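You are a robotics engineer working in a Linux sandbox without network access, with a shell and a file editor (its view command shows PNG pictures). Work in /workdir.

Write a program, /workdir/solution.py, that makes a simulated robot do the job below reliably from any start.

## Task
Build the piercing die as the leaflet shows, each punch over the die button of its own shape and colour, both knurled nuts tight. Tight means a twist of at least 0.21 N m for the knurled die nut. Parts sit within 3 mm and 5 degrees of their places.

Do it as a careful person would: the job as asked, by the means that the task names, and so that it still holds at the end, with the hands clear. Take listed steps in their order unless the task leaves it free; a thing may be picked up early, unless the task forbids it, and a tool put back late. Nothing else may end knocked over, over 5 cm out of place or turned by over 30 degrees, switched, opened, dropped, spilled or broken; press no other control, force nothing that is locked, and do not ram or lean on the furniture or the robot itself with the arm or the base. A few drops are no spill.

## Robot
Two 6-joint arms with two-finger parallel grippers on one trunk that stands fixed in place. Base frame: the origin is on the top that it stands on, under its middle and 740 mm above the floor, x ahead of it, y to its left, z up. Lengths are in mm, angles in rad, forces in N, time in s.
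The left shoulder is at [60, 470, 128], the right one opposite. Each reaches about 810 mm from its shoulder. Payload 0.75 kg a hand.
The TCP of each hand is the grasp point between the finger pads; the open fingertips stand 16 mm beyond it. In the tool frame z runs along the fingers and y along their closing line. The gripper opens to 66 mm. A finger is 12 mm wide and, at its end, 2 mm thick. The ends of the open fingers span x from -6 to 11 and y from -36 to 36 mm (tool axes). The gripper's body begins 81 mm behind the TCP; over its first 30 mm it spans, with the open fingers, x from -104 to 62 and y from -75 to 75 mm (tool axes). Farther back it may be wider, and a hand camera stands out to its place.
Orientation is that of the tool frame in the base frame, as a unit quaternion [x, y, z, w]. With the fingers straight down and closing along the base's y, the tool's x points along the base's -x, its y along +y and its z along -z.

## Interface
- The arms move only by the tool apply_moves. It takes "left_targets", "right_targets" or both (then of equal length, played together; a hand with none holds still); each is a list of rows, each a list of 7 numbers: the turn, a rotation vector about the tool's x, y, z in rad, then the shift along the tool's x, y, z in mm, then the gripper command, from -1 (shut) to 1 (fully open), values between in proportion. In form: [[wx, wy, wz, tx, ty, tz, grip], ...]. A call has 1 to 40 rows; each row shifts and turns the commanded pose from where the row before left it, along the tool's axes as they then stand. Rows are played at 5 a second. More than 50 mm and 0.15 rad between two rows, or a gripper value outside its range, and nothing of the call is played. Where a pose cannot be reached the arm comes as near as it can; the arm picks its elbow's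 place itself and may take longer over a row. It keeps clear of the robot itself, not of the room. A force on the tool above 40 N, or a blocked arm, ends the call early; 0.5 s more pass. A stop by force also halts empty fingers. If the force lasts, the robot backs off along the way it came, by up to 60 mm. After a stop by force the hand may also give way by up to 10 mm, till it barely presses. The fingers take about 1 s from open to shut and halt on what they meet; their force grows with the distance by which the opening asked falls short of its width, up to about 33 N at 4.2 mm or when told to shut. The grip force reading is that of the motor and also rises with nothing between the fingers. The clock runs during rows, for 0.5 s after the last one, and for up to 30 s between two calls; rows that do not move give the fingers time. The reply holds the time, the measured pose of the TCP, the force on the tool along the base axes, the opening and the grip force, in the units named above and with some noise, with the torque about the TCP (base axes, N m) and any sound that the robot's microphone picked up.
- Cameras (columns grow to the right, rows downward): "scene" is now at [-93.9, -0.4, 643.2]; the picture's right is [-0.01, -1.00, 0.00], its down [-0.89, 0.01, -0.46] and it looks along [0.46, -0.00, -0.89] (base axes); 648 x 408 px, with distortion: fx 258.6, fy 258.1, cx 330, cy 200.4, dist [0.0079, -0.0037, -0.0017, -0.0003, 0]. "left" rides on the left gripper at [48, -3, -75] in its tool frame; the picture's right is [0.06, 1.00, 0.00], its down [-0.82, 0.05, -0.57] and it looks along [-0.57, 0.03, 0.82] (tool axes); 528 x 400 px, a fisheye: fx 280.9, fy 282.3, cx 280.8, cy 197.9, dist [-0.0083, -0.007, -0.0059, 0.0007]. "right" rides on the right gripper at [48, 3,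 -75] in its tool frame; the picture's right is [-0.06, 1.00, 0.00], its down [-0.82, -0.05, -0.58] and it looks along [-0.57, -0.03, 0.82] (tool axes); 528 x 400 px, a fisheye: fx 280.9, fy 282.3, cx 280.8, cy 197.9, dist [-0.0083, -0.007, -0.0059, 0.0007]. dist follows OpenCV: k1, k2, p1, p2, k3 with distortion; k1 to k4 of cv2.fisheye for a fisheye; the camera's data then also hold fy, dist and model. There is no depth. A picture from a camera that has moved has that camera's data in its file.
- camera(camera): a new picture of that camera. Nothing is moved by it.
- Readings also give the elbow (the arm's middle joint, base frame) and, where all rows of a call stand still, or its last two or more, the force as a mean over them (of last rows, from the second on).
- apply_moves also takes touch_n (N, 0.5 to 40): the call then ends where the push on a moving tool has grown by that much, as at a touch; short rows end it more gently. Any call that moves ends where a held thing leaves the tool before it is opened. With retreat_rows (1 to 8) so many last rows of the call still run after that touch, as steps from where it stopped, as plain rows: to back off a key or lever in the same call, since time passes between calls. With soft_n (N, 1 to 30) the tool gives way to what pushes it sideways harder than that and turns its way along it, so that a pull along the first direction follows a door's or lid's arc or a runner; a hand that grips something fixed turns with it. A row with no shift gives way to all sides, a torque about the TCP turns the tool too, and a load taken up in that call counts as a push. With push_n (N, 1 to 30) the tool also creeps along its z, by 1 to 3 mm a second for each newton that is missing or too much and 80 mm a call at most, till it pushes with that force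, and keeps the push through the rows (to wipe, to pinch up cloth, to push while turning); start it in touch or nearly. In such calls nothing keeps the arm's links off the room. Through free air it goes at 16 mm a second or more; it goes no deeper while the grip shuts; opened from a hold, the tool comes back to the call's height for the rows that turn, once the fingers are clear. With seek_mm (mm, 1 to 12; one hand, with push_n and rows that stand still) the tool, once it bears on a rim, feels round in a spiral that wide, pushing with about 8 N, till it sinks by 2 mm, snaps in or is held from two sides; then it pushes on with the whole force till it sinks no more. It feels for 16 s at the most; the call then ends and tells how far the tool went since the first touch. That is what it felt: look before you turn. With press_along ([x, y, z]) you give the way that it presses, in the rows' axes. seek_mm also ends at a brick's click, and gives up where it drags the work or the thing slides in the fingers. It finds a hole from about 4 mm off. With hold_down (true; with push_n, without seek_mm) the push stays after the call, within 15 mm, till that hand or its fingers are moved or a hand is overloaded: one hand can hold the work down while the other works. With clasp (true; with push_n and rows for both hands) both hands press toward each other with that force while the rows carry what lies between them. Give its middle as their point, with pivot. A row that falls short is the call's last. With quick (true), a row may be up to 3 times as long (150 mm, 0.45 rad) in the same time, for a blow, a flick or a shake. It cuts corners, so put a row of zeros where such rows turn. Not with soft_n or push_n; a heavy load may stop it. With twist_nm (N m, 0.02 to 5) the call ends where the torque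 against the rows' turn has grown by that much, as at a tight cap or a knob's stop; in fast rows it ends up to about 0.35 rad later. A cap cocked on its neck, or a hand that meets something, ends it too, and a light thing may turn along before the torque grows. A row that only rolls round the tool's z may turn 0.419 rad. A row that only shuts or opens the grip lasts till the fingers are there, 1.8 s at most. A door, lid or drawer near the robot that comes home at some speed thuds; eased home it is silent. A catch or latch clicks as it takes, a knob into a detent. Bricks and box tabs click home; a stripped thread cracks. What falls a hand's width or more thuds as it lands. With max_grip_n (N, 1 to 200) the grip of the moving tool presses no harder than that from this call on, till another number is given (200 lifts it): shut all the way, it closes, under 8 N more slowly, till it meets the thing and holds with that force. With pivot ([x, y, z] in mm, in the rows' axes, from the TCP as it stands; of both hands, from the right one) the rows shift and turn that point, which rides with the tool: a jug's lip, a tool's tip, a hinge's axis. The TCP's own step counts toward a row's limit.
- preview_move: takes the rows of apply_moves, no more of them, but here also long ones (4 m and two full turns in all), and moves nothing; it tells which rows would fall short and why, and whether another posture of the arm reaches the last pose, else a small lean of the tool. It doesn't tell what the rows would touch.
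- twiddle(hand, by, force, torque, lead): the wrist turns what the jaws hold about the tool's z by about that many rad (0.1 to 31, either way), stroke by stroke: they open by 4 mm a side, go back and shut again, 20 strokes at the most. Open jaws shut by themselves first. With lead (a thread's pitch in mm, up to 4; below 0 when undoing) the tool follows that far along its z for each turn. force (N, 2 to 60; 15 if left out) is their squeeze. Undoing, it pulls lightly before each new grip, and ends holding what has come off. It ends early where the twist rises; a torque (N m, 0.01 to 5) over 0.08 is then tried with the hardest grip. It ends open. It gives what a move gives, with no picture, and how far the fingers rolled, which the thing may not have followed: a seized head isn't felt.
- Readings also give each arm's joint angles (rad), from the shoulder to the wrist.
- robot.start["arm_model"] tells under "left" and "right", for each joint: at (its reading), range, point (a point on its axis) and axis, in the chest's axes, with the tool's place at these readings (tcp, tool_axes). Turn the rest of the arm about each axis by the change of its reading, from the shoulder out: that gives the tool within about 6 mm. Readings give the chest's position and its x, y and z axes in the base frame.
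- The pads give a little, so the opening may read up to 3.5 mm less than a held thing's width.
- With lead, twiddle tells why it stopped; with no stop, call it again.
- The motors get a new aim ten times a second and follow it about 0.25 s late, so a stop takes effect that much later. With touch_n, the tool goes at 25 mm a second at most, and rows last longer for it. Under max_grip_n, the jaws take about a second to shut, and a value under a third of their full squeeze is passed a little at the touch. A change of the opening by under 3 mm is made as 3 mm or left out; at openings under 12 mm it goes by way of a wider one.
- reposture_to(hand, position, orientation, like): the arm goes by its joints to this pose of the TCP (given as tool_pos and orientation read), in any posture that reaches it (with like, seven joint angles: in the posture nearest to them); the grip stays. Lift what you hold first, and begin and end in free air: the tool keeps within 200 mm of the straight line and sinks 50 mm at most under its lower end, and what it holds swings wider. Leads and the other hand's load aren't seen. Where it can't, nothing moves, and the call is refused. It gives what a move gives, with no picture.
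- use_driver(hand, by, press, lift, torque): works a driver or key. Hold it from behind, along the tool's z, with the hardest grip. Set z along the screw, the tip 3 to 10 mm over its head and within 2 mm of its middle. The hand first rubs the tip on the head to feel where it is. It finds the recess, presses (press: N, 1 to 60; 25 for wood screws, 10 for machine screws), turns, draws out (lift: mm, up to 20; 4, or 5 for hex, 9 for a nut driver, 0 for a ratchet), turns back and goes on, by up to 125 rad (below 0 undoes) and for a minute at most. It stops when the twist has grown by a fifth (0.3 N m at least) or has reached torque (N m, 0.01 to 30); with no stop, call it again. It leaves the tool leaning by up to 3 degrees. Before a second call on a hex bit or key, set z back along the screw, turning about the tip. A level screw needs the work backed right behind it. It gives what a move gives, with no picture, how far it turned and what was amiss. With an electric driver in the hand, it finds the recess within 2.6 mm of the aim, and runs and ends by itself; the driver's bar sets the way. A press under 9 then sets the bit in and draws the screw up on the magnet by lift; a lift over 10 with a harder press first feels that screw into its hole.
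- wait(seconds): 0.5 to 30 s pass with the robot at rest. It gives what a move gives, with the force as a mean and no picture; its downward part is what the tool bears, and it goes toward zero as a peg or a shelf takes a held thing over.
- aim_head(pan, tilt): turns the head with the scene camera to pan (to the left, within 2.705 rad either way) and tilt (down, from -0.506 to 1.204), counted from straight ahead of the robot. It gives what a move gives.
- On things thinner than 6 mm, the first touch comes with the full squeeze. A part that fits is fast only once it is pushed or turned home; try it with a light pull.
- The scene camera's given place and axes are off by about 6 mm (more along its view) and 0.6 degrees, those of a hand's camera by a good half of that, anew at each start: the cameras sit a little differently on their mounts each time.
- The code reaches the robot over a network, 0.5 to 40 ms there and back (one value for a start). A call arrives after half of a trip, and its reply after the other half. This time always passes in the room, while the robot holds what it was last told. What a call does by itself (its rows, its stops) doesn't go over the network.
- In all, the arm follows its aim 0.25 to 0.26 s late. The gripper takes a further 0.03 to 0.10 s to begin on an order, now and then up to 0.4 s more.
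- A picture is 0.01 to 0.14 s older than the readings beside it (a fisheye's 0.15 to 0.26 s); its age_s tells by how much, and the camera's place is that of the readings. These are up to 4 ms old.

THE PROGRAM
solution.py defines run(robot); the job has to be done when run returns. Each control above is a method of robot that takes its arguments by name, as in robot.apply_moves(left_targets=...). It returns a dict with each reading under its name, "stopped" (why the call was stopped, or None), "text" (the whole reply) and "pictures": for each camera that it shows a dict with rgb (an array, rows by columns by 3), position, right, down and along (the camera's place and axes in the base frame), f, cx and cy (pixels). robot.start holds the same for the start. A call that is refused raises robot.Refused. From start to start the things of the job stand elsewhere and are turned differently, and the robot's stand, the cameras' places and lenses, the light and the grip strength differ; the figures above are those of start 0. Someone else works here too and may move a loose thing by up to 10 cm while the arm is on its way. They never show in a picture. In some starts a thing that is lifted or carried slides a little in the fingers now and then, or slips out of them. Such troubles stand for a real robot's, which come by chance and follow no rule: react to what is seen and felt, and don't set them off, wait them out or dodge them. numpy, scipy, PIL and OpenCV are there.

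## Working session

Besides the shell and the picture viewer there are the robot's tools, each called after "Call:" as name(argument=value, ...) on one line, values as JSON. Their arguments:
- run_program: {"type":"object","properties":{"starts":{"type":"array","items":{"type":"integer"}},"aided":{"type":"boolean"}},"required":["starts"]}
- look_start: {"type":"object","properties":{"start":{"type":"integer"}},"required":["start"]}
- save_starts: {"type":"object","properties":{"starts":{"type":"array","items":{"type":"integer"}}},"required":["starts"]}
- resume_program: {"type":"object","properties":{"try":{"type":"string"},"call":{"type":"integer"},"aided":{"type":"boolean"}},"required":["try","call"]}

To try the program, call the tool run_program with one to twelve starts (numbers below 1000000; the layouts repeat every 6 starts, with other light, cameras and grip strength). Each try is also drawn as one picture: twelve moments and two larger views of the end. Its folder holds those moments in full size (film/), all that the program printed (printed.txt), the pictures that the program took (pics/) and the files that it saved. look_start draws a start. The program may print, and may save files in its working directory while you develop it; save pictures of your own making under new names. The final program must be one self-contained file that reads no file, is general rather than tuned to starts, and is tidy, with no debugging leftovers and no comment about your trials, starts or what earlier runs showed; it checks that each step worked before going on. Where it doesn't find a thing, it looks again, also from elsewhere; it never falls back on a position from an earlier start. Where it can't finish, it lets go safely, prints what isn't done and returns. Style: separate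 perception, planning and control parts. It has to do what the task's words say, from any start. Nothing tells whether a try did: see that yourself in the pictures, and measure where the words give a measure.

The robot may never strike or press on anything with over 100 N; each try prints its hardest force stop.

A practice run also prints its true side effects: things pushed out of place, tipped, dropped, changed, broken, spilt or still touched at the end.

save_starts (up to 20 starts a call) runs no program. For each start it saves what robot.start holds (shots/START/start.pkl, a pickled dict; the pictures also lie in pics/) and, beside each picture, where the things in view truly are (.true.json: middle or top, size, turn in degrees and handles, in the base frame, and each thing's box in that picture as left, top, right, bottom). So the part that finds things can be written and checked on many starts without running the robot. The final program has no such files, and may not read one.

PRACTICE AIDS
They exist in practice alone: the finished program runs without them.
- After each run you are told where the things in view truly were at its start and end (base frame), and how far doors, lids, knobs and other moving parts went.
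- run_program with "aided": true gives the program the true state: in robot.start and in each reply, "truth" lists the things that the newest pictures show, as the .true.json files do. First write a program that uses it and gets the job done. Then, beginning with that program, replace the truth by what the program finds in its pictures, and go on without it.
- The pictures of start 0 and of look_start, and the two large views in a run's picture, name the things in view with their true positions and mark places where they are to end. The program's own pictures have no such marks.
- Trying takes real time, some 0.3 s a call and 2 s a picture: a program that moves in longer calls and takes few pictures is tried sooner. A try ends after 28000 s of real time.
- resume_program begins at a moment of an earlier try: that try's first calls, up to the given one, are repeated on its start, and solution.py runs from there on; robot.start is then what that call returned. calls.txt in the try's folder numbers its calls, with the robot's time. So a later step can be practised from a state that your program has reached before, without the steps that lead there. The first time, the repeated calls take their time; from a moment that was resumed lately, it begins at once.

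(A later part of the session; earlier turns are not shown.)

```bash
cd /workdir && cat src/30_arm.py src/40_planning.py src/50_control.py
```

```text
# ================================================================ arm model

JOINTS = [0, 1, 3, 4, 5, 6]


class Kinematics:
    """The arm as its motors tell it."""

    def __init__(self, start, side):
        model = start['arm_model'][side]
        chest = frame(np.array(start['chest axes']).T, start['chest position'])
        self.rest = np.array(model['at'])[JOINTS]
        self.limits = np.array(model['range'])[JOINTS]
        self.points = carry(chest, np.array(model['point'])[JOINTS])
        axes = np.array(model['axis'])[JOINTS] @ chest[:3, :3].T
        self.axes = axes / np.linalg.norm(axes, axis=1)[:, None]
        self.tool = chest @ frame(nearest_rotation(np.array(model['tool_axes']).T), model['tcp'])
        self.shoulder = self.points[1]
        self.wrist = carry(invert(self.tool), self.points[4])
        self.span = np.linalg.norm(self.points[2] - self.points[1]) + np.linalg.norm(self.points[4] - self.points[2])

    def chain(self, joints):
        """The tool's pose, and a point on and the direction of each joint's axis."""
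        rotation, offset = np.eye(3), np.zeros(3)
        points, axes = np.empty((6, 3)), np.empty((6, 3))
        for k, angle in enumerate(joints - self.rest):
            points[k], axes[k] = rotation @ self.points[k] + offset, rotation @ self.axes[k]
            rotation = rotation @ rotation_of(self.axes[k] * angle)
            offset = points[k] - rotation @ self.points[k]
        return frame(rotation, offset) @ self.tool, points, axes

    def pose(self, joints):
        return self.chain(joints)[0]

    def solve(self, target, seed):
        """The joints nearest to seed that put the tool at target, or None."""
        joints = np.array(seed, float)
        for _ in range(40):
            pose, points, axes = self.chain(joints)
            miss = np.r_[target[:3, 3] - pose[:3, 3], vector_of(target[:3, :3] @ pose[:3, :3].T)]
            if np.abs(miss[:3]).max() < 0.003 and np.abs(miss[3:]).max() < 2e-5:
                return joints
            jacobian = np.vstack([np.cross(axes, pose[:3, 3] - points).T, axes.T])
            step = np.linalg.solve(jacobian + 1e-9 * np.eye(6), miss)
            joints += step * min(1, 0.4 / np.abs(step).max())
        return None

    def reconcile(self, reading, joints):
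        """The joints that agree best with both rounded readings, the tool's pose and the joints' angles."""
        pose, points, axes = self.chain(joints)
        jacobian = np.vstack([np.cross(axes, pose[:3, 3] - points).T / 0.08, axes.T / 0.001])
        miss = np.r_[(reading - pose)[:3, 3] / 0.08, vector_of(reading[:3, :3] @ pose[:3, :3].T) / 0.001]
        return joints + np.linalg.solve(jacobian.T @ jacobian + np.eye(6) / 0.0004 ** 2, jacobian.T @ miss)

    def stretch(self, target):
        """The share of its full length that the arm needs to put the tool at target."""
        return np.linalg.norm(carry(target, self.wrist) - self.shoulder) / self.span

    def seed(self, target):
        """An elbow-up posture with the hand hanging down near target."""
        out = carry(target, self.wrist) - self.shoulder
        sense = self.axes[0][2]
        swing = np.arctan2(out[1], out[0])
        roll = sense * wrap(swing - heading(target))
        return np.array([sense * swing, 0.1, 1.5, 0.0, 1.55, roll])

    def burden(self, joints, payload):
        """Rough torque on each joint from the arm's own weight and a payload in kg, in N m."""
        pose, points, axes = self.chain(joints)
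        masses = ((2, 0.9, 0.3 * points[1] + 0.7 * points[2]), (3, 0.5, (points[2] + points[3]) / 2),
                  (4, 0.4, (points[3] + points[4]) / 2), (6, 0.8, carry(pose, (-10, 0, -110))),
                  (6, payload, carry(pose, (0, 0, TIP_Z))))
        torque = np.zeros(6)
        for count, mass, centre in masses:
            lever = centre - points[:count]
            torque[:count] += (axes[:count, 1] * lever[:, 0] - axes[:count, 0] * lever[:, 1]) * mass * 0.00981
        return torque


Sighting = namedtuple('Sighting', 'joints burden tool pivot information visit')


class Calibration:
    """Where the tool truly is, learnt from pictures of things whose place is known.

    The unknowns are the joints' offsets, their give under the arm's weight, a twist
    at the arm's foot, one at the tool, and a small one that holds for the present visit only.
    """

    DOUBT = np.r_[0.025, 0.025, 0.025, 0.05, 0.05, 0.05, 1e-6, 0.001, 0.002, 0.008, 0.008, 1e-6,
                  7, 7, 1.0, 0.002, 0.002, 0.025, 1.2, 1.2, 2.0, 0.007, 0.007, 0.007,
                  0.35, 0.35, 0.35, 0.002, 0.002, 0.002]

    def __init__(self, kinematics):
        self.kinematics = kinematics
        self.centre = np.eye(4)
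        self.payload = 0.0
        self.values = np.zeros(len(self.DOUBT))
        self.covariance = np.diag(self.DOUBT ** 2)
        self.sightings = []
        self.visit = 0

    def burden(self, joints):
        return self.kinematics.burden(joints, self.payload)

    def _bend(self, burden):
        return self.values[:6] + self.values[6:12] * burden

    def _foot(self, present=True):
        return about(self.centre, self.values[12:18] + present * self.values[24:])

    def _pose(self, joints, burden, present):
        flange = self.kinematics.pose(joints + self._bend(burden))
        return self._foot(present) @ flange @ from_twist(self.values[18:24])

    def pose(self, joints):
        return self._pose(joints, self.burden(joints), True)

    def solve(self, target, seed):
        """The readings at which the tool truly is at target, or None."""
        flange = invert(self._foot()) @ target @ invert(from_twist(self.values[18:24]))
        bent = self.kinematics.solve(flange, seed + self.values[:6])
        return None if bent is None else bent - self._bend(self.burden(bent - self.values[:6]))

    def _jacobian(self, joints, burden, pivot, present):
        pose, points, axes = self.kinematics.chain(joints + self._bend(burden))
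        screws = np.vstack([np.cross(points, axes).T, axes.T])
        foot = adjoint(self.centre)
        return adjoint(invert(pivot)) @ np.hstack([screws, screws * burden, foot, adjoint(pose), foot * present])

    def motion(self, joints, pivot):
        """The tool's twist, in pivot's axes, per unit of each joint."""
        return self._jacobian(joints, self.burden(joints), pivot, True)[:, :6]

    def doubt(self, joints, pivot):
        """Covariance, in pivot's axes, of the error of pose(joints)."""
        jacobian = self._jacobian(joints, self.burden(joints), pivot, True)
        return jacobian @ self.covariance @ jacobian.T + spread(0.4, 0.4, 0.002, 0.002)

    def new_visit(self):
        self.visit += 1
        self.values[24:] = 0
        self._refit()

    def learn(self, joints, tool, pivot, information):
        self.sightings.append(Sighting(joints, self.burden(joints), tool, pivot, information, self.visit))
        self.sightings = self.sightings[:10] + self.sightings[10:][-30:]
        self._refit()

    def _refit(self):
        for _ in range(3 if len(self.sightings) < 10 else 2):
            normal = np.diag(self.DOUBT ** -2.0)
            pull = -normal @ self.values
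            for joints, burden, tool, pivot, information, visit in self.sightings:
                present = visit == self.visit
                slop = spread(0.25, 0.3, 0.0012, 0.0008) if present else spread(0.45, 0.5, 0.0025, 0.002)
                weight = information @ np.linalg.inv(np.eye(6) + slop @ information)
                miss = to_twist(invert(pivot) @ tool @ invert(self._pose(joints, burden, present)) @ pivot)
                if len(self.sightings) > 4:
                    weight = weight / max(1.0, miss @ weight @ miss / 25)
                jacobian = self._jacobian(joints, burden, pivot, present)
                normal += jacobian.T @ weight @ jacobian
                pull += jacobian.T @ weight @ miss
            self.covariance = np.linalg.inv(normal)
            self.values += self.covariance @ pull


class Friction:
    """By how much each joint's command has to lead it.

    The lead is a sag plus a band on the side of travel; both grow with the joint's load.
    Columns: sag, sag per N m, band, band per N m.
    """

    USUAL_LOAD = np.array([0, 6.3, 3.7, 0, 0, 0])
    GUESS = np.array([[-2, 0, 2.8, 0], [-15, -6.5, 18, 3.5], [-3, -7, 7, 1],
                      [10, 0, 3.5, 0], [-1, -10, 4, 0], [-4, 0, 3.5, 0]]) * 1e-3
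    DOUBT = np.array([[2, 0, 1, 0], [8, 2, 4, 1.2], [5, 3, 2, 1],
                      [6, 8, 1.5, 0], [5, 8, 1.5, 0], [4, 0, 1.5, 0]]) * 1e-3
    SCATTER = np.array([1.4, 2.0, 2.2, 2.0, 2.0, 2.2]) * 1e-3

    def __init__(self):
        self.values = self.GUESS.copy()
        self.covariance = np.array([np.diag(row ** 2) for row in self.DOUBT])

    def _terms(self, burden, directions):
        load = burden - self.USUAL_LOAD
        return np.c_[np.ones(6), load, directions, directions * load]

    def lead(self, burden, directions):
        return (self._terms(burden, directions) * self.values).sum(1)

    def learn(self, burden, directions, lead, stuck):
        """Take in the lead at which each driven joint came to rest; a stuck one needs more than that."""
        terms = self._terms(burden, directions)
        surprises = lead - self.lead(burden, directions)
        for k in np.flatnonzero(directions):
            if stuck[k] and surprises[k] * directions[k] < 0:
                continue
            covariance = self.covariance[k] + np.diag(np.array([0.55, 0, 0.25, 0]) * self.SCATTER[k]) ** 2
            gain = covariance @ terms[k] / (terms[k] @ covariance @ terms[k] + self.SCATTER[k] ** 2)
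            self.values[k] += gain * (surprises[k] + stuck[k] * directions[k] * 0.001)
            self.covariance[k] = covariance - np.outer(gain, terms[k] @ covariance)
        self.values[:, 2] = np.clip(self.values[:, 2], 0.4 * self.GUESS[:, 2], 2 * self.GUESS[:, 2])

# ================================================================= planning

OPEN_GAP = 66.0
DOWN = turn(y=np.pi)
FINGER_SECTIONS = np.array([(16, -1.6, 8.4, 0, 2.5), (-22, -16, 16.5, 3.7, 19), (-38, -22, 20, 5.3, 23),
                            (-46, -27, 33, 5.5, 27), (-70, -27, 33, 5.5, 27)])
HAND_BOXES = [((-33, 33), (-76, 76), (-115, -70)), ((-38, 38), (-40, 40), (-235, -115)),
              ((38, 66), (-14, 14), (-100, -68)), ((-104, -33), (-30, 30), (-125, -81))]
TRANSIT_MARGIN, TRANSIT_HEADROOM = 14, 22


def hand_at(place, lean=0.0):
    """The tool's pose with its fingertips at place, pointing down and leaning about their closing line."""
    return place @ DOWN @ turn(y=lean) @ shift(-TIP_X, 0, -TIP_Z)


def looking_at(point, reach, yaw, lean=0.0):
    """The tool's pose that shows a point from that far off, in the part of the picture free of fingers."""
    axes = planar(0, 0, yaw) @ DOWN @ turn(y=lean)
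    return shift(*point) @ axes @ shift(reach * np.sin(0.3) - 48, 0, 75 - reach * np.cos(0.3))


def between(start, end, stride=25.0, swing=0.12):
    """Evenly spaced poses from just after start to end."""
    vector = vector_of(start[:3, :3].T @ end[:3, :3])
    count = int(max(1, np.ceil(distance(start, end) / stride), np.ceil(np.linalg.norm(vector) / swing)))
    return [frame(start[:3, :3] @ rotation_of(vector * share), start[:3, 3] + share * (end - start)[:3, 3])
            for share in np.arange(1, count + 1) / count]


def box_points(spans, spacing):
    axes = [np.linspace(low, high, int(np.ceil((high - low) / spacing)) + 1) for low, high in spans]
    points = np.stack(np.meshgrid(*axes, indexing='ij'), -1).reshape(-1, 3)
    return points[((points == points.min(0)) | (points == points.max(0))).any(1)]


@lru_cache(maxsize=64)
def hand_points(gap):
    """Points on the outside of the hand, in the tool's frame."""
    points = [box_points(spans, 12) for spans in HAND_BOXES]
    for z in np.arange(16, -70, -4.0):
        x0, x1, y0, y1 = (np.interp(-z, -FINGER_SECTIONS[:, 0], column) for column in FINGER_SECTIONS.T[1:])
        for side in SIDES:
            points.append(box_points(((x0, x1), (y0 + gap / 2, y1 + gap / 2), (z, z)), 6) * (1, side, 1))
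    return np.vstack(points)


def load_points(kind, held):
    """Points on the outside of a held part, in the tool's frame."""
    return carry(held, np.vstack([kind.shape.fixed_edges.points[::3], kind.shape.corners]))


def pole_gap(points):
    """How near some points come to the head's pole, which leans back."""
    ahead = points[:, 0] - 24 + 0.12 * np.maximum(points[:, 2] - 80, 0)
    return np.hypot(np.maximum(ahead, 0), np.maximum(np.abs(points[:, 1]) - 23, 0)).min()


class Chart:
    """How high things stand above each spot of the table."""

    FINE = 2

    def __init__(self, bodies):
        self.heights = np.zeros(np.multiply(GRID.shape[:2], self.FINE), np.uint8)
        solids = [carry(pose, solid.corners) for shape, pose in bodies for solid in shape.solids]
        for corners in sorted(solids, key=lambda corners: corners[:, 2].max()):
            if corners[:, 2].max() < 255:
                paint(self.heights, cells(corners)[:, ::-1] * self.FINE, round(corners[:, 2].max()))
        self._grown = {}

    def shortfall(self, points, margin):
        """By how much some points would have to rise to clear all that lies within margin of them."""
        if margin not in self._grown:
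            self._grown[margin] = cv2.dilate(self.heights, disc(round(margin / CELL * self.FINE)))
        at = np.clip(np.round(cells(points) * self.FINE).astype(int), 0, np.subtract(self.heights.shape, 1))
        return float((self._grown[margin][at[:, 0], at[:, 1]] - points[:, 2]).max())

    def lift(self, pose, points):
        """How far to raise the tool from pose for it to travel freely."""
        return max(0.0, self.shortfall(carry(pose, points), TRANSIT_MARGIN) + TRANSIT_HEADROOM)


def posture(calibration, target):
    """The joints that put the tool at target with room to spare, or None."""
    kinematics = calibration.kinematics
    if kinematics.stretch(target) > 0.985:
        return None
    joints = calibration.solve(target, kinematics.seed(target))
    if joints is None or np.abs(joints[3]) > 1.3 or joints[4] < 0.2:
        return None
    return joints if (joints > kinematics.limits[:, 0] + 0.1).all() and (joints < kinematics.limits[:, 1] - 0.1).all() else None


def drawn_in(calibration, pose, stretch=0.96):
    """The pose, moved toward the shoulder until the arm needs no more than that share of its length."""
    kinematics = calibration.kinematics
    inward = (kinematics.shoulder - pose[:3, 3]) * (1, 1, 0)
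    for _ in range(30):
        if kinematics.stretch(pose) > stretch:
            pose = shift(*(0.015 * inward)) @ pose
    return pose


def swing(calibration, postures):
    """The tool's poses as the joints go evenly through some postures."""
    poses = []
    for start, end in zip(postures, postures[1:]):
        count = int(np.ceil(np.abs((end - start) / (0.055, 0.06, 0.07, 0.1, 0.1, 0.11)).max() + 1e-6))
        poses += [calibration.pose(start + (end - start) * k / count) for k in range(1, count + 1)]
    return poses


def routes(calibration, start, target, chart, points):
    """Ways for the tool from start to target: straight up, across by the joints, straight down."""
    clear = [shift(z=chart.lift(pose, points)) @ pose for pose in (start, target)]
    room = min(25, min(pole_gap(carry(pose, points)) for pose in (start, target)) - 2)
    for rise, stretch in ((0, 0.985), (25, 0.96), (55, 0.96), (95, 0.96), (25, 0.85), (70, 0.85), (70, 0.75), (130, 0.8)):
        top = max(pose[2, 3] for pose in clear) + rise
        raised = [drawn_in(calibration, shift(z=top - pose[2, 3] if rise else 0) @ pose, stretch) for pose in clear]
        postures = [posture(calibration, pose) for pose in raised]
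        if any(joints is None for joints in postures):
            continue
        across = between(clear[0], raised[0]) + swing(calibration, postures) + between(raised[1], clear[1])
        swept = [carry(pose, points) for pose in across]
        if all(chart.shortfall(at, TRANSIT_MARGIN - 3) < 6 - TRANSIT_HEADROOM and pole_gap(at) > room for at in swept):
            poses = [start, *between(start, clear[0], 15), *across, *between(clear[1], target, 15)]
            yield [pose for before, pose in zip(poses, poses[1:]) if not np.allclose(before, pose, atol=2e-3)] or [target]


# A leg carries a part to goal; hold is the tool's pose in the part's frame.
Leg = namedtuple('Leg', 'side hold goal final cost')
BEARINGS = 24
LEANS = np.array([0, -10, 10, -20, 20, -30, 30, -45, 45]) * DEG
RELAY_COST = 7.0


def grip_opening(kind):
    return kind.width + 12


def hold_of(kind, bearing, lean):
    place = planar(0, 0, bearing * 2 * np.pi / BEARINGS, kind.tips + 4 * abs(np.sin(lean)))
    return hand_at(place, lean) @ shift(x=0.75 * TIP_X if kind is NUT else 0)


class Planner:
    """Chooses arm and grasp for a part, and a stop on the table if no single grasp will do."""

    def __init__(self, calibrations, kind, others, spots):
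        self.calibrations, self.kind, self.spots = calibrations, kind, spots
        self.chart = Chart(others)
        self.hand = hand_points(grip_opening(kind))
        self.frontier = max(carry(pose, shape.corners)[:, 0].max() for shape, pose in others) + 60
        self.bearings = range(0, BEARINGS, BEARINGS // kind.closings if kind.closings else 1)

    def cost(self, side, pose, hold):
        """How awkward it is for an arm to hold the part like that at pose; inf if it can't."""
        calibration, tool = self.calibrations[side], pose @ hold
        slant = np.arccos(np.clip(-tool[2, 2], -1, 1))
        if slant > 48 * DEG or abs(tool[2, 1]) > 0.1 or calibration.kinematics.stretch(tool) > 0.975:
            return np.inf
        points = carry(tool, self.hand)
        gap = pole_gap(points)
        if gap < 12 or self.chart.shortfall(points, 1.5) > -1:
            return np.inf
        loaded = np.vstack([self.hand, load_points(self.kind, invert(hold))])
        clear = shift(z=max(self.chart.lift(tool, loaded), 45)) @ tool
        if posture(calibration, clear) is None:
            return np.inf
        joints = posture(calibration, tool)
        if joints is None:
            return np.inf
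        tight = sum(cost for margin, cost in ((4, 3), (7, 1), (12, 0.4)) if self.chart.shortfall(points, margin) > 0)
        sideways = np.hypot(*(carry(invert(pose), carry(tool, (48, 0, -75)))[:2]))
        return (tight + (slant / (20 * DEG)) ** 2 + (max(0, calibration.kinematics.stretch(clear) - 0.86) / 0.06) ** 2
                + (max(0, 35 - gap) / 12) ** 2 + (max(0, 45 - sideways) / 12) ** 2 + 0.03 * joints[5] ** 2
                + 2 * joints[3] ** 2 + (max(0, points[:, 0].max() - self.frontier) / 25) ** 2)

    def table(self, pose, leans):
        """The cost of every grasp on the part at pose."""
        costs = {(side, bearing, lean): self.cost(side, pose, hold_of(self.kind, bearing, lean))
                 for side in self.calibrations for bearing in self.bearings for lean in leans}
        return {grasp: cost for grasp, cost in costs.items() if np.isfinite(cost)}

    def legs(self, takes, goal, puts, final):
        """All legs that join a way of taking the part with a way of putting it at goal, the best first."""
        period = BEARINGS // self.kind.turns if self.kind.turns else 1
        best = {}
        for (side, bearing, lean), cost in puts.items():
            key = side, bearing % period, lean
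            best[key] = min(best.get(key, (np.inf, 0)), (cost, bearing))
        legs = []
        for (side, bearing, lean), cost in takes.items():
            if (side, bearing % period, lean) in best:
                more, ending = best[side, bearing % period, lean]
                spin = turn(z=(ending - bearing) * 2 * np.pi / BEARINGS)
                legs.append(Leg(side, hold_of(self.kind, bearing, lean), goal @ spin, final, cost + more))
        return sorted(legs, key=lambda leg: leg.cost)

    def plan(self, pose, goal):
        """First legs for getting the part from pose to goal, the best first."""
        takes = self.table(pose, LEANS)
        puts = self.table(goal, LEANS[:1] if self.kind is NUT else LEANS)
        legs = self.legs(takes, goal, puts, True)
        relay = RELAY_COST * (2 if self.kind.shape.height > 2 * self.kind.width else 1)
        if not legs or legs[0].cost > relay + 1:
            for spot in self.spots(pose, goal):
                stops = self.table(spot, LEANS)
                onward = self.legs(stops, goal, puts, True)
                if onward:
                    legs += [leg._replace(cost=leg.cost + relay + onward[0].cost)
                             for leg in self.legs(takes, spot, stops, False)]
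        return sorted(legs, key=lambda leg: leg.cost)

# ================================================================== control

SUBSETS = np.array(list(product((False, True), repeat=6)))


class Arm:
    """One arm with its gripper and its camera; its moves make up for sag and friction."""

    def __init__(self, robot, side):
        self.robot, self.side = robot, side
        self.kinematics = Kinematics(robot.start, side)
        self.calibration = Calibration(self.kinematics)
        self.friction = Friction()
        self.opening = OPEN_GAP
        self._read(robot.start)
        self._aim_at_reading()
        self.mount = invert(self.command) @ View.stated_pose(robot.start['pictures'][side])

    def _read(self, reply):
        side = self.side
        self.reply = reply
        self.reading = frame(quaternion_rotation(reply[side + '_orientation']), reply[side + '_tool_pos'])
        self.joints = self.kinematics.reconcile(self.reading, np.array(reply[side + '_joint angles'])[JOINTS])
        self.gap = reply[side + '_finger_gap']

    def _aim_at_reading(self):
        self.aim = self.joints.copy()
        self.command = self.kinematics.pose(self.aim)

    @property
    def pose(self):
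        return self.calibration.pose(self.joints)

    def _rows(self, aims, stride=45.0, swing=0.14):
        rows, command = [], self.command
        for aim in aims:
            for step in between(command, self.kinematics.pose(aim), stride, swing):
                twist = to_twist(invert(command) @ step)
                rows.append([*twist[3:].tolist(), *twist[:3].tolist(), 2 * self.opening / OPEN_GAP - 1])
                command = step
        return rows

    def _play(self, aims, **options):
        """Send the commands; returns why the robot stopped early, if it did."""
        rows = self._rows(aims)
        self.aim, self.command = aims[-1], self.kinematics.pose(aims[-1])
        for first in range(0, len(rows), 40):
            self._read(self.robot.apply_moves(**{self.side + '_targets': rows[first:first + 40]}, **options))
            if self._lost_aim():
                return self.reply['stopped'] or 'out of reach'
        return None

    def _lost_aim(self):
        """Whether the robot has changed the command by itself; if so, agree on it anew."""
        text = self.reply['text']
        if 'commanded pose is now the measured one' in text:
            self._aim_at_reading()
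        elif self.reply['stopped'] or 'short by' in text or distance(self.command, self.reading) > 70:
            self.rebase()
        else:
            return False
        trace('lost aim', text.splitlines()[-1])  #dev
        return True

    def rebase(self):
        self._aim_at_reading()
        try:
            self._read(self.robot.reposture_to(
                hand=self.side, position=self.command[:3, 3].tolist(), like=self.reply[self.side + '_joint angles'],
                orientation=rotation_quaternion(self.command[:3, :3])))
        except self.robot.Refused:
            self._aim_at_reading()

    def _postures(self, poses):
        postures = [self.joints]
        for pose in poses:
            postures.append(self.calibration.solve(pose, postures[-1]))
            if postures[-1] is None:
                raise Setback('a pose is out of reach')
        return postures[1:]

    def can_follow(self, poses):
        """Ask the robot whether it would get through these poses."""
        try:
            postures = self._postures(poses)
            rows = self._rows(postures[::-1][::len(postures) // 36 + 1][::-1], 1000, 3)
            return 'every row is in reach' in self.robot.preview_move(**{self.side + '_targets': rows})['text']
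        except (Setback, self.robot.Refused):
            return False

    def _drive(self, postures, learn=True):
        aims, aim, last = [], self.aim, self.joints
        for wanted in postures:
            steps = np.where(np.abs(wanted - last) > 0.0006, wanted - last, 0)
            lead = self.friction.lead(self.calibration.burden(wanted), np.sign(steps))
            aim, last = np.where(steps, wanted + lead, aim), np.where(steps, wanted, last)
            aims.append(aim)
        before = self.joints
        stop = self._play(aims)
        if stop:
            raise Setback(f'the {self.side} arm was stopped: {stop}')
        if learn:
            stuck = (self.joints - before) * np.sign(steps) < 0.0006 if len(postures) == 1 else np.zeros(6, bool)
            self.friction.learn(self.calibration.burden(self.joints), np.sign(steps), self.aim - self.joints, stuck)

    def follow(self, poses):
        """Go through the poses, starting and ending gently."""
        postures = [self.joints, *self._postures(poses)]
        count = len(poses)
        stations = sorted({0.3, *range(1, count), count - 0.45, count - 0.15, count})
        self._drive([np.array([np.interp(at, range(count + 1), column) for column in zip(*postures)]) for at in stations])

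    def move(self, target, stride=15.0):
        self.follow(between(self.pose, target, stride))

    def nudge(self, target, point, tolerance):
        """One small step toward target, by those joints whose help outweighs their scatter.

        point is the spot, in the tool's frame, that matters; returns False if no step is worth taking.
        """
        wanted = self._postures([target])[0] - self.joints
        motion = self.calibration.motion(self.joints, frame(position=carry(target, point))) / np.array(tolerance)[:, None]
        miss, noise = motion @ wanted, (np.linalg.norm(motion, axis=0) * Friction.SCATTER) ** 2
        options = []
        for subset in SUBSETS:
            steps = np.zeros(6)
            steps[subset] = np.linalg.lstsq(motion[:, subset], miss, rcond=None)[0]
            options.append((np.sum((miss - motion @ steps) ** 2) + 0.6 * noise[subset].sum(), steps))
        steps = min(options, key=lambda option: option[0])[1]
        if np.abs(steps).max() > 0.0006:
            self._drive([self.joints + steps])
            return True
        return False

    def settle(self, target, point, tolerance, tries=6):
        for _ in range(tries):
            if not self.nudge(target, point, tolerance):
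                return

    def glide(self, target, point, tolerance, stride, patience=3):
        """Go straight up or down to target in short steps; returns False if something is in the way."""
        def ahead():
            return carry(target, point)[2] - carry(self.pose, point)[2]
        sense, stalls = np.sign(ahead()), 0
        while sense * ahead() > 0.8:
            left = ahead()
            step = sense * min(abs(left) + 0.3, stride)
            self.nudge(shift(z=step - left) @ target, point, tolerance)
            stalls = stalls + 1 if (left - ahead()) / step < 0.3 else 0
            trace_arm(self, 'glide', target, point)  #dev
            if stalls >= patience:
                return False
        return True

    def relax(self):
        """Take the strain off the joints without moving them."""
        self._play([self.joints + self.friction.lead(self.calibration.burden(self.joints), np.zeros(6))])

    def seek(self, width, push):
        """Press straight down and feel round for the opening."""
        down = self.pose[:3, :3].T @ -UP
        self._play([self.aim] * 3, push_n=push, seek_mm=width, press_along=down.tolist())
        trace('seek', self.reply['text'].splitlines()[-2:])  #dev

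    def grip(self, opening):
        self.opening = min(opening, OPEN_GAP)
        self._play([self.aim] * 2)

    def holds(self, width):
        return abs(self.gap + 1 - width) < 3.5

    def picture(self):
        return self.robot.camera(camera=self.side)['pictures'][self.side]

    def view(self, picture=None):
        tool = self.pose
        return View(picture or self.picture(), tool @ self.mount, [Body(finger_shape(round(self.gap)), tool)])
```

```bash
cd /workdir && cat dev/lib.py dev/xp.py dev/last.py dev/t_sur.py dev/t_parts.py; cat solution.py; ls runs/010_start3; cat runs/010_start3/printed.txt | head -60
```

```text
"""dev helper: loads all src modules into one namespace"""
import glob as _g, pickle, sys, time
for _f in sorted(_g.glob('/workdir/src/*.py')): exec(compile(open(_f).read(),_f,'exec'))
np.set_printoptions(precision=2,suppress=True,linewidth=200)
def overlay(view,bodies,s=2,others=()):
    im=cv2.resize(view.picture['rgb'],None,fx=s,fy=s,interpolation=cv2.INTER_CUBIC)
    for b in bodies:
        seen=view.edges_of(b[0],b[1],[o for o in [*bodies,*others] if o is not b])
        for u in seen.pixels: cv2.circle(im,tuple(np.round(((u+.5)*s-.5)*8).astype(int)),6,(255,0,255),-1,cv2.LINE_AA,3)
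    return im
def crop(view,body,others=(),size=260,margin=12,extra=()):
    lo,hi=body[0].bounds;c=np.array([[x,y,z] for x in(lo[0],hi[0]) for y in(lo[1],hi[1]) for z in(lo[2],hi[2])])
    uv=np.clip(view.project(carry(body[1],c)),0,(527,399) if view.image.shape[1]==528 else (647,407));m=(uv.min(0)+uv.max(0))/2;r=(uv.max(0)-uv.min(0)).max()/2+margin;s=size/(2*r)
    im=cv2.warpAffine(view.picture['rgb'],np.array([[s,0,size/2-s*m[0]],[0,s,size/2-s*m[1]]]),(size,size),flags=cv2.INTER_CUBIC)
    for b,col in [(body,(255,0,255))]+[(e,(0,255,255)) for e in extra]:
        for u in view.edges_of(b[0],b[1],[o for o in (*others,body) if o is not b and o[1] is not b[1]]).pixels: cv2.circle(im,tuple(np.round(((u-m)*s+size/2)*8).astype(int)),6,col,-1,cv2.LINE_AA,3)
    return im
def tile(ims,cols,f='/workdir/pics/m.png'):
    ims=list(ims);cols=min(cols,len(ims))
    while len(ims)%cols: ims.append(np.zeros_like(ims[0]))
    cv2.imwrite(f,np.vstack([np.hstack(ims[i:i+cols]) for i in range(0,len(ims),cols)])[...,::-1])
def put(im,t,y=12): cv2.putText(im,t,(3,y),0,.42,(0,0,0),3);cv2.putText(im,t,(3,y),0,.42,(255,255,0),1);return im
def rtool(r,h): return frame(quaternion_rotation(r[h+'_orientation']),r[h+'_tool_pos'])
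def show(M): return np.r_[M[:3,3],np.degrees(vector_of(M[:3,:3]))].round(2)
"""experiment helpers"""
from lib import *
import os

class Spy:
    def __init__(s,robot): s._r=robot;s.start=robot.start;s.Refused=robot.Refused;s.log=[];s.n=0
    def __getattr__(s,k):
        f=getattr(s._r,k)
        def g(**a):
            r=f(**a);s.n+=1;s.log.append((k,a,{x:y for x,y in r.items() if x!='pictures'}));return r
        return g
LOG=[]
def log(*a): LOG.append(' '.join(str(x) for x in a))
def dump(robot,**st):
    open('log.txt','w').write('\n'.join(LOG)+'\n');pickle.dump(robot.log,open('calls.pkl','wb'))
def checkpoint(robot,name,obj):
    sv=[(a,a.robot) for a in obj['arms'].values()]
    for a,_ in sv:a.robot=None
    pickle.dump(obj,open(f'ck_{name}.pkl','wb'))
    for a,r in sv:a.robot=r
    log('CHECKPOINT',name,robot.n);print('CHECKPOINT',name,robot.n)
def restore(robot,f):
    o=pickle.load(open(f,'rb'))
    for a in o['arms'].values():a.robot=robot
    return o
def state(a,tag,target=None,point=(0,0,16)):
    e='' if target is None else f'err {carry(a.pose,point)-carry(target,point)} {np.degrees(vector_of(a.pose[:3,:3]@target[:3,:3].T))}'
    log(a.robot.n,tag,e,'lead',((a.aim-a.joints)*1e3).round(1),'F',a.reply[a.side+'_force'],'gap',a.gap,a.reply['stopped'] or '')
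def look_pose(point,dist,yaw,lean):
    R=planar(0,0,yaw)@DOWN@turn(y=lean);d=R[:3,:3]@np.array([-np.sin(.3),0,np.cos(.3)])
    return shift(*(np.array(point)-d*dist-R[:3,:3]@(48,0,-75)))@R
def sight(a,die,others=(),v=None):
    v=v or a.view();tool=a.pose;f=locate(v,BASE.shape,die,a.calibration.doubt(a.joints,die),others)
    if f.quality>.5:a.calibration.learn(a.joints,die@invert(f.pose)@tool,die,f.information)
    log('sight',round(f.quality,2),f.count,show(invert(die)@f.pose));return View(v.picture,a.pose@a.mount,[Body(v.screens[0].shape,a.pose)])
def startup(a,die,s):
    a.calibration=Calibration(a.kinematics,die);c=die[:3,3]+(0,0,22);pics=[]
    for i,(off,d,yaw,lean) in enumerate((((0,0),210,-45,0),((0,0),170,0,0),((0,30),170,-90,0),((0,40),170,-90,-15),((0,0),170,-135,0),((0,0),170,-45,15),((0,-20),165,-90,0))):
        T=look_pose(c+(off[0],s*off[1],0),d,s*yaw*DEG,lean*DEG);a.move(T)
        if i==0:
            for g in(40,20,66): a.grip(g,6);pics.append((a.picture(),a.gap))
            m=find_mount(pics,a.mount);log('mount',(m-a.mount)[:3,3]);a.mount=m
        sight(a,die);a.calibration.new_visit()
import cv2,glob,numpy as np,sys
run,cam,n=sys.argv[1],sys.argv[2],int(sys.argv[3]);f=sorted(glob.glob(f'/workdir/runs/{run}/pics/*_{cam}.png'))[-n:]
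x0,y0,x1,y1=map(int,sys.argv[4].split(',')) if len(sys.argv)>4 else (160,0,400,240)
a=[cv2.resize(cv2.imread(x)[y0:y1,x0:x1],None,fx=1.6,fy=1.6,interpolation=cv2.INTER_CUBIC) for x in f]
c=min(4,len(a))
while len(a)%c:a.append(a[0]*0)
cv2.imwrite('/workdir/pics/m.png',np.vstack([np.hstack(a[i:i+c]) for i in range(0,len(a),c)]))
from t_parts import *
NM={'die pillar':'pillar','bronze stripper':'stripper','pillar spring':'spring','knurled die nut':'nut'}
def nm(n): return NM.get(n,n.replace(' die','').replace(' piercing',''))
M={}
for n in range(30):
    st=pickle.load(open(f'../shots/{n}/start.pkl','rb'));v=View(st['pictures']['scene']);t=time.time()
    rb=Body(robot_shape([Kinematics(st,h).shoulder for h in('left','right')]),np.eye(4))
    S=Survey(v,[rb]);F=S.share_out([BASE]);F+=S.share_out([RACK,STRIPPER,PLATE,SHOE]);rack=[f for f in F if f.kind is RACK][0]
    F+=S.rack_contents(rack.pose,[PILLAR,PILLAR,*PUNCHES.values()]);F+=S.share_out([SPRING,SPRING,NUT,NUT,*BUTTONS.values()])
    E=[];out=[]
    for name,b in bodies(truth(n)):
        c=[f for f in F if f.kind.name==nm(name)]
        if not c:out.append(f'MISSING {name}');continue
        f=min(c,key=lambda f:distance(f.pose,b.pose));dy=np.degrees(wrap(heading(f.pose)-heading(b.pose),2*np.pi/f.kind.turns)) if f.kind.turns else 0
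        E.append((name,(f.pose-b.pose)[:2,3],dy,f.merit));M.setdefault(name,[]).append(f.merit)
    m=np.median([e[1] for e in E],0)
    out+=[f'{a} {e-m} {dy:.0f} {q:.2f}' for a,e,dy,q in E if np.linalg.norm(e-m)>9 or abs(dy)>12]
    print(n,f'{time.time()-t:.1f}s',m,show(F[0].pose)[[0,1,5]],round(F[0].merit,2),round(rack.merit,2),out)
for k,x in M.items():print(k,np.percentile(x,[0,10,50]),end='; ')
from t_cal import *
import json
def truth(n):
    TR=json.load(open(f'/workdir/shots/{n}/pics/000_scene.true.json'));return TR if isinstance(TR,list) else TR['things']
def shape_of(n):
    if 'pillar spring' in n: return spring_shape()
    if 'pillar' in n: return pillar_shape()
    if 'button' in n: return button_shape(n.split()[0])
    if 'stripper' in n: return stripper_shape()
    if 'plate' in n: return punch_plate_shape()
    if 'punch' in n: return punch_shape(n.split()[0])
    if 'shoe' in n: return shoe_shape()
    if 'nut' in n: return nut_shape()
def bodies(TR):
    return [(t['name'],Body(shape_of(t['name']),planar(*t['centre'][:2],t['yaw']*DEG,t['foot_top_z'][0]))) for t in TR if shape_of(t['name'])]
if __name__=='__main__':
    die=planar(156,0,-93*DEG)
    V=calibrate('004_start3',die,verbose=False);pickle.dump({h:[(v.picture,v.pose,v.screens[0].pose) for v in V[h]] for h in V},open('v004.pkl','wb'))
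    B=bodies(truth(3));rack=Body(rack_shape(),planar(230,274,-90*DEG));allb=[b for n,b in B]+[rack,Body(BASE,die)]
    ims=[]
    for n,b in B+[('rack',rack)]:
        c=carry(b.pose,b.shape.middle)
        vs=sorted([v for h in V for v in V[h] if v.shows(c[None])[0]],key=lambda v:np.linalg.norm(v.pose[:3,3]-c))[:3]
        if not any(k in n for k in sys.argv[1].split(',')):continue
        for v in vs:
            o=[x for x in allb if x is not b]
            f=locate(v,b.shape,b.pose,spread(4,1,.01,.05),o)
            ims.append(put(crop(v,Body(b.shape,f.pose),o),f'{n} {f.quality:.2f} {show(f.pose)[:3]-b.pose[:3,3]}'.replace('piercing','').replace('die ','')))
    tile(ims,6)
import sys; sys.path.insert(0,'/workdir/dev')
from xp import *
def run(robot):
    robot=Spy(robot);D=[];rng=np.random.default_rng(0)
    try:
        die=planar(160,0,-90*DEG);arms={h:Arm(robot,h) for h in('left','right')}
        for h,s in(('left',1),('right',-1)):
            a=arms[h];a.calibration=Calibration(a.kinematics,die);a.move(planar(300,s*380,0,260)@DOWN)
        for h,s,y in(('left',1,85),('right',-1,40)):
            a=arms[h];a.move(hand_at(planar(160,y,-s*90*DEG,200)));a.move(hand_at(planar(160,y,-s*90*DEG,105)));q0=a.joints.copy()
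            for i in range(150):
                w=q0+rng.uniform(-1,1,6)*.005 if i%5==0 else a.joints+rng.uniform(-1,1,6)*.004+.3*(q0-a.joints)
                aim=w+a.friction.lead(w-a.joints);b,ab=a.joints,a.aim;n=(1,3)[i>=75]
                a.play([aim] if n==1 else [aim-(w-b),aim-(w-b)/2,aim]);D.append((h,n,b,ab,w,aim,a.joints))
                e=a.friction.edges.copy();a.friction.learn(aim-a.joints,a.joints-b);a.friction.edges=.6*e+.4*a.friction.edges
            a.move(hand_at(planar(160,y,-s*90*DEG,200)));a.move(planar(300,s*380,0,260)@DOWN)
    finally: dump(robot);pickle.dump(D,open('D.pkl','wb'))
D.pkl
calls.pkl
calls.txt
film
film.png
log.txt
pics
printed.txt
solution.py
```

View /workdir/start0/pics/000_scene.png

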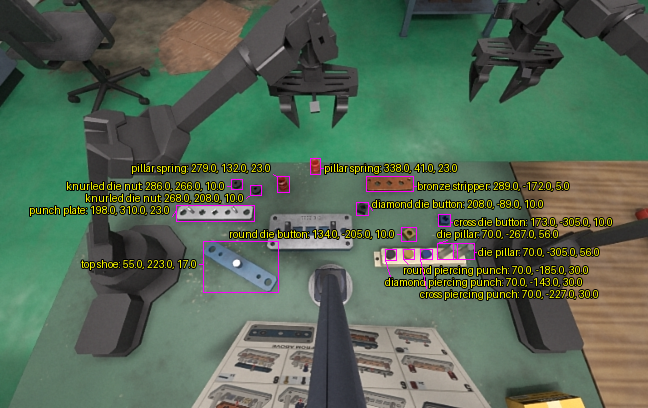

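```bash
cd /workdir && ls -la pics; python3 -c "
import json
T=json.load(open('shots/3/pics/000_scene.true.json'))
T=T if isinstance(T,list) else T['things']
for t in T: print({k:v for k,v in t.items() if k!='box'})
" | cut -c1-260; ls runs/003_start3/pics runs/002_start1/* | head -40
```

```text
total 4572
drwxr-xr-x 2 agent agent    4096 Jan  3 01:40 .
drwxr-xr-x 8 agent agent    4096 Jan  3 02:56 ..
-rw-r--r-- 1 agent agent 2134776 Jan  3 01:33 all6.png
-rw-r--r-- 1 agent agent  775199 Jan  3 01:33 leaf3.png
-rw-r--r-- 1 agent agent  716387 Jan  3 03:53 m.png
-rw-r--r-- 1 agent agent 1036675 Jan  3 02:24 m2.png
{'name': 'die pillar', 'centre': [230.0, 355.0, 56.0], 'size': [16.0, 16.0, 101.0], 'yaw': -90.0, 'tilt': 0, 'foot_top_z': [5.0, 106.0]}
{'name': 'die pillar', 'centre': [230.0, 317.0, 56.0], 'size': [16.0, 16.0, 101.0], 'yaw': -90.0, 'tilt': 0, 'foot_top_z': [5.0, 106.0]}
{'name': 'round die button', 'centre': [58.0, 159.0, 10.0], 'size': [24.0, 24.0, 20.0], 'yaw': -92.0, 'tilt': 0, 'foot_top_z': [0.0, 20.0]}
{'name': 'diamond die button', 'centre': [170.0, 209.0, 10.0], 'size': [24.0, 24.0, 20.0], 'yaw': -110.0, 'tilt': 0, 'foot_top_z': [0.0, 20.0]}
{'name': 'cross die button', 'centre': [183.0, 268.0, 10.0], 'size': [24.0, 24.0, 20.0], 'yaw': -85.0, 'tilt': 0, 'foot_top_z': [0.0, 20.0]}
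{'name': 'bronze stripper', 'centre': [-21.0, 260.0, 5.0], 'size': [132.0, 42.0, 10.0], 'yaw': -89.0, 'tilt': 0, 'foot_top_z': [0.0, 10.0]}
{'name': 'pillar spring', 'centre': [104.0, 166.0, 23.0], 'size': [28.0, 28.0, 45.0], 'yaw': -75.0, 'tilt': 0, 'foot_top_z': [0.0, 45.0]}
{'name': 'pillar spring', 'centre': [71.0, 78.0, 23.0], 'size': [28.0, 28.0, 45.0], 'yaw': -91.0, 'tilt': 0, 'foot_top_z': [0.0, 45.0]}
{'name': 'punch plate', 'centre': [147.0, -282.0, 23.0], 'size': [202.0, 40.0, 46.0], 'yaw': -89.0, 'tilt': 0, 'foot_top_z': [0.0, 46.0]}
{'name': 'round piercing punch', 'centre': [230.0, 235.0, 30.0], 'size': [22.0, 22.0, 50.0], 'yaw': -90.0, 'tilt': 0, 'foot_top_z': [5.0, 55.0]}
{'name': 'diamond piercing punch', 'centre': [230.0, 193.0, 30.0], 'size': [22.0, 22.0, 50.0], 'yaw': -90.0, 'tilt': 0, 'foot_top_z': [5.0, 55.0]}
{'name': 'cross piercing punch', 'centre': [230.0, 277.0, 30.0], 'size': [22.0, 22.0, 50.0], 'yaw': -90.0, 'tilt': 0, 'foot_top_z': [5.0, 55.0]}
{'name': 'top shoe', 'centre': [277.0, -211.0, 17.0], 'size': [202.0, 40.0, 33.0], 'yaw': -76.0, 'tilt': 0, 'foot_top_z': [0.0, 33.0]}
{'name': 'knurled die nut', 'centre': [45.0, -101.0, 10.0], 'size': [28.0, 28.0, 19.0], 'yaw': 76.0, 'tilt': 0, 'foot_top_z': [0.0, 19.0]}
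{'name': 'knurled die nut', 'centre': [62.0, -266.0, 10.0], 'size': [28.0, 28.0, 19.0], 'yaw': 110.0, 'tilt': 0, 'foot_top_z': [0.0, 19.0]}
{'name': 'screw carton', 'centre': [545.0, 460.0, 30.0], 'size': [110.0, 70.0, 60.0], 'yaw': -85.0, 'tilt': 0, 'foot_top_z': [0.0, 60.0]}
runs/002_start1/pics:
000_left.json
000_left.png
000_right.json
000_right.png
000_scene.json
000_scene.png

runs/003_start3/pics:
000_left.json
000_left.png
000_right.json
000_right.png
000_scene.json
000_scene.png
014_left.json
014_left.png
017_left.json
017_left.png
019_left.json
019_left.png
021_left.json
021_left.png
024_left.json
024_left.png
026_left.json
026_left.png
028_left.json
028_left.png
```

View /workdir/pics/leaf3.png

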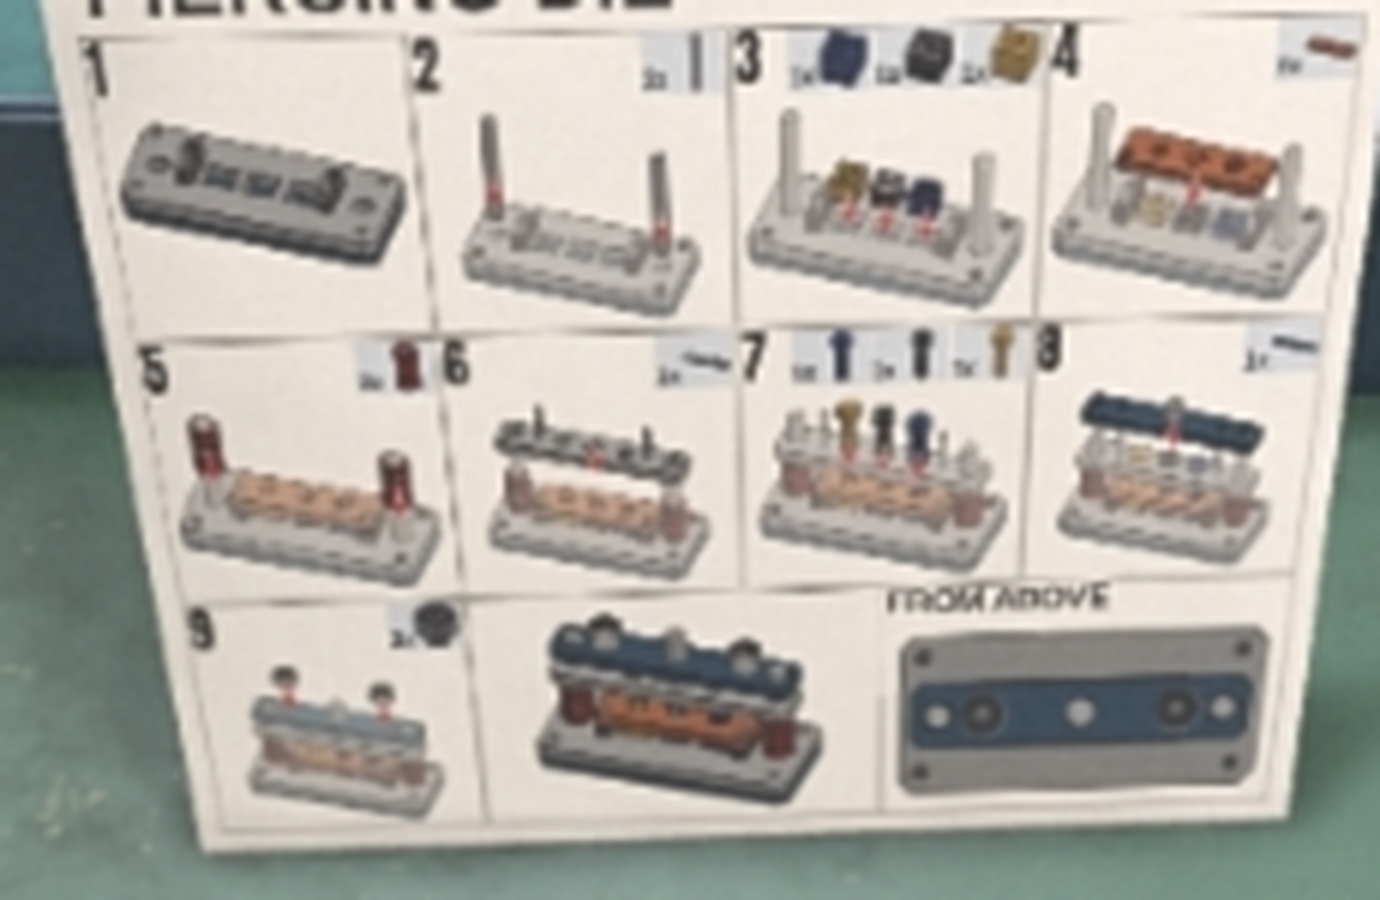

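```bash
cd /workdir && python3 - <<'E'
import pickle
L=pickle.load(open('runs/009_start3/calls.pkl','rb'))
seen=set()
for k,a,r in L:
    if k not in seen or 'seek_mm' in a:
        seen.add(k);print(k,{x:y for x,y in a.items() if 'targets' not in x},list(r.keys()));print('   ',r['text'][-500:].replace('\n',' | '))
E
cat dev/stiff.py | head -30
```

```text
apply_moves {} ['stopped', 'text', 'time_s', 'left_tool_pos', 'left_orientation', 'left_force', 'left_wrist_torque', 'left_finger_gap', 'left_gripper_force', 'left_joint angles', 'left_elbow', 'right_tool_pos', 'right_orientation', 'right_force', 'right_wrist_torque', 'right_finger_gap', 'right_gripper_force', 'right_joint angles', 'right_elbow', "left joints allow a turn about the tool's z of", 'chest position', 'chest axes', 'head pan, tilt']
    .0] | right_tool_pos: [297.4, -377.6, 261.7] | right_orientation: [0.001, 1.0, 0.003, 0.001] | right_force: [5.3, 2.7, -1.5] | right_wrist_torque: [-0.13, 0.04, -0.05] | right_finger_gap: 66.0 | right_gripper_force: 0.0 | right_joint angles: [0.368, -0.34, 0.0, 1.81, 0.005, 1.67, 0.37] | right_elbow: [18.9, -486.0, 431.0] | left joints allow a turn about the tool's z of: [2.094, -3.84] | chest position: [0.0, -0.1, 128.0] | chest axes: [[1.0, 0.0, 0.0], [0.0, 1.0, 0.0], [0.0, 0.0, 1.0]] | head pan, tilt: [0.012, 1.115]
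camera {'camera': 'left'} ['stopped', 'text', 'taken']
    taken
apply_moves {'push_n': 8, 'seek_mm': 4} ['stopped', 'text', 'time_s', 'left_tool_pos', 'left_orientation', 'left_force', 'left_mean force', 'left_wrist_torque', 'left_finger_gap', 'left_gripper_force', 'left_joint angles', 'left_elbow', 'right_tool_pos', 'right_orientation', 'right_force', 'right_mean force', 'right_wrist_torque', 'right_finger_gap', 'right_gripper_force', 'right_joint angles', 'right_elbow', "left joints allow a turn about the tool's z of", 'the left tool went since the first touch', 'chest position', 'chest axes', 'head pan, tilt', 'stopped in row 3 (left hand)']
    ripper_force: 0.0 | right_joint angles: [0.367, -0.342, 0.0, 1.81, 0.009, 1.67, 0.368] | right_elbow: [18.9, -486.0, 431.0] | left joints allow a turn about the tool's z of: [2.618, -3.316] | the left tool went since the first touch: [-2.5, -1.4, -18.3] | chest position: [0.0, -0.1, 128.0] | chest axes: [[1.0, 0.0, 0.0], [0.0, 1.0, 0.0], [0.0, 0.0, 1.0]] | head pan, tilt: [0.012, 1.115] | stopped in row 3 (left hand): it sank and bears again, or is held from two sides; the commanded pose is now the measured one
from lib import *
for run in('005_start0','005_start4','006_start3'):
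    LL=pickle.load(open(f'/workdir/runs/{run}/log.pkl','rb'));st=LL[0]['r']
    for h in('left','right'):
        K=Kinematics(st,h);D=[]
        for l in LL:
            if l['kind']!='move' or l['hand']!=h or 'out of reach' in l['r']['text']:continue
            r=l['r'];q0=np.array(r[h+'_joint angles'])[JOINTS];q=K.solve(rtool(r,h),q0);qc=K.solve(frame(*l['cmd']),q0)
            if qc is None or q is None or np.abs(qc-q).max()>.09:continue
            T,P,A=K.chain(q);J=np.vstack([np.cross(A,T[:3,3]-P).T/1000,A.T])
            D.append((qc-q,J,np.array(r[h+'_force']),np.array(r[h+'_wrist_torque']),K.burden(q),q0,T[:3,3]-K.pose(q0)[:3,3]))
        if len(D)<25:continue
        print(run,h,len(D),'fk',np.mean([d[6] for d in D],0),np.std([d[6] for d in D],0))
        for nm,M in(('pinv',lambda J:np.linalg.pinv(J[:3].T)),('full',lambda J:np.linalg.inv(J.T)[:3]),('3j',lambda J:np.c_[np.linalg.inv(J[:3,:3].T),np.zeros((3,3))])):
            A=np.vstack([np.c_[-M(J)*dq,(-M(J)*b)[:,1:3]] for dq,J,F,Tq,b,_,_ in D]);y=np.concatenate([d[2] for d in D])
            c=np.linalg.lstsq(A,y,rcond=None)[0];print('  ',nm,c,(y-A@c).reshape(-1,3).std(0),y.reshape(-1,3).std(0))
```

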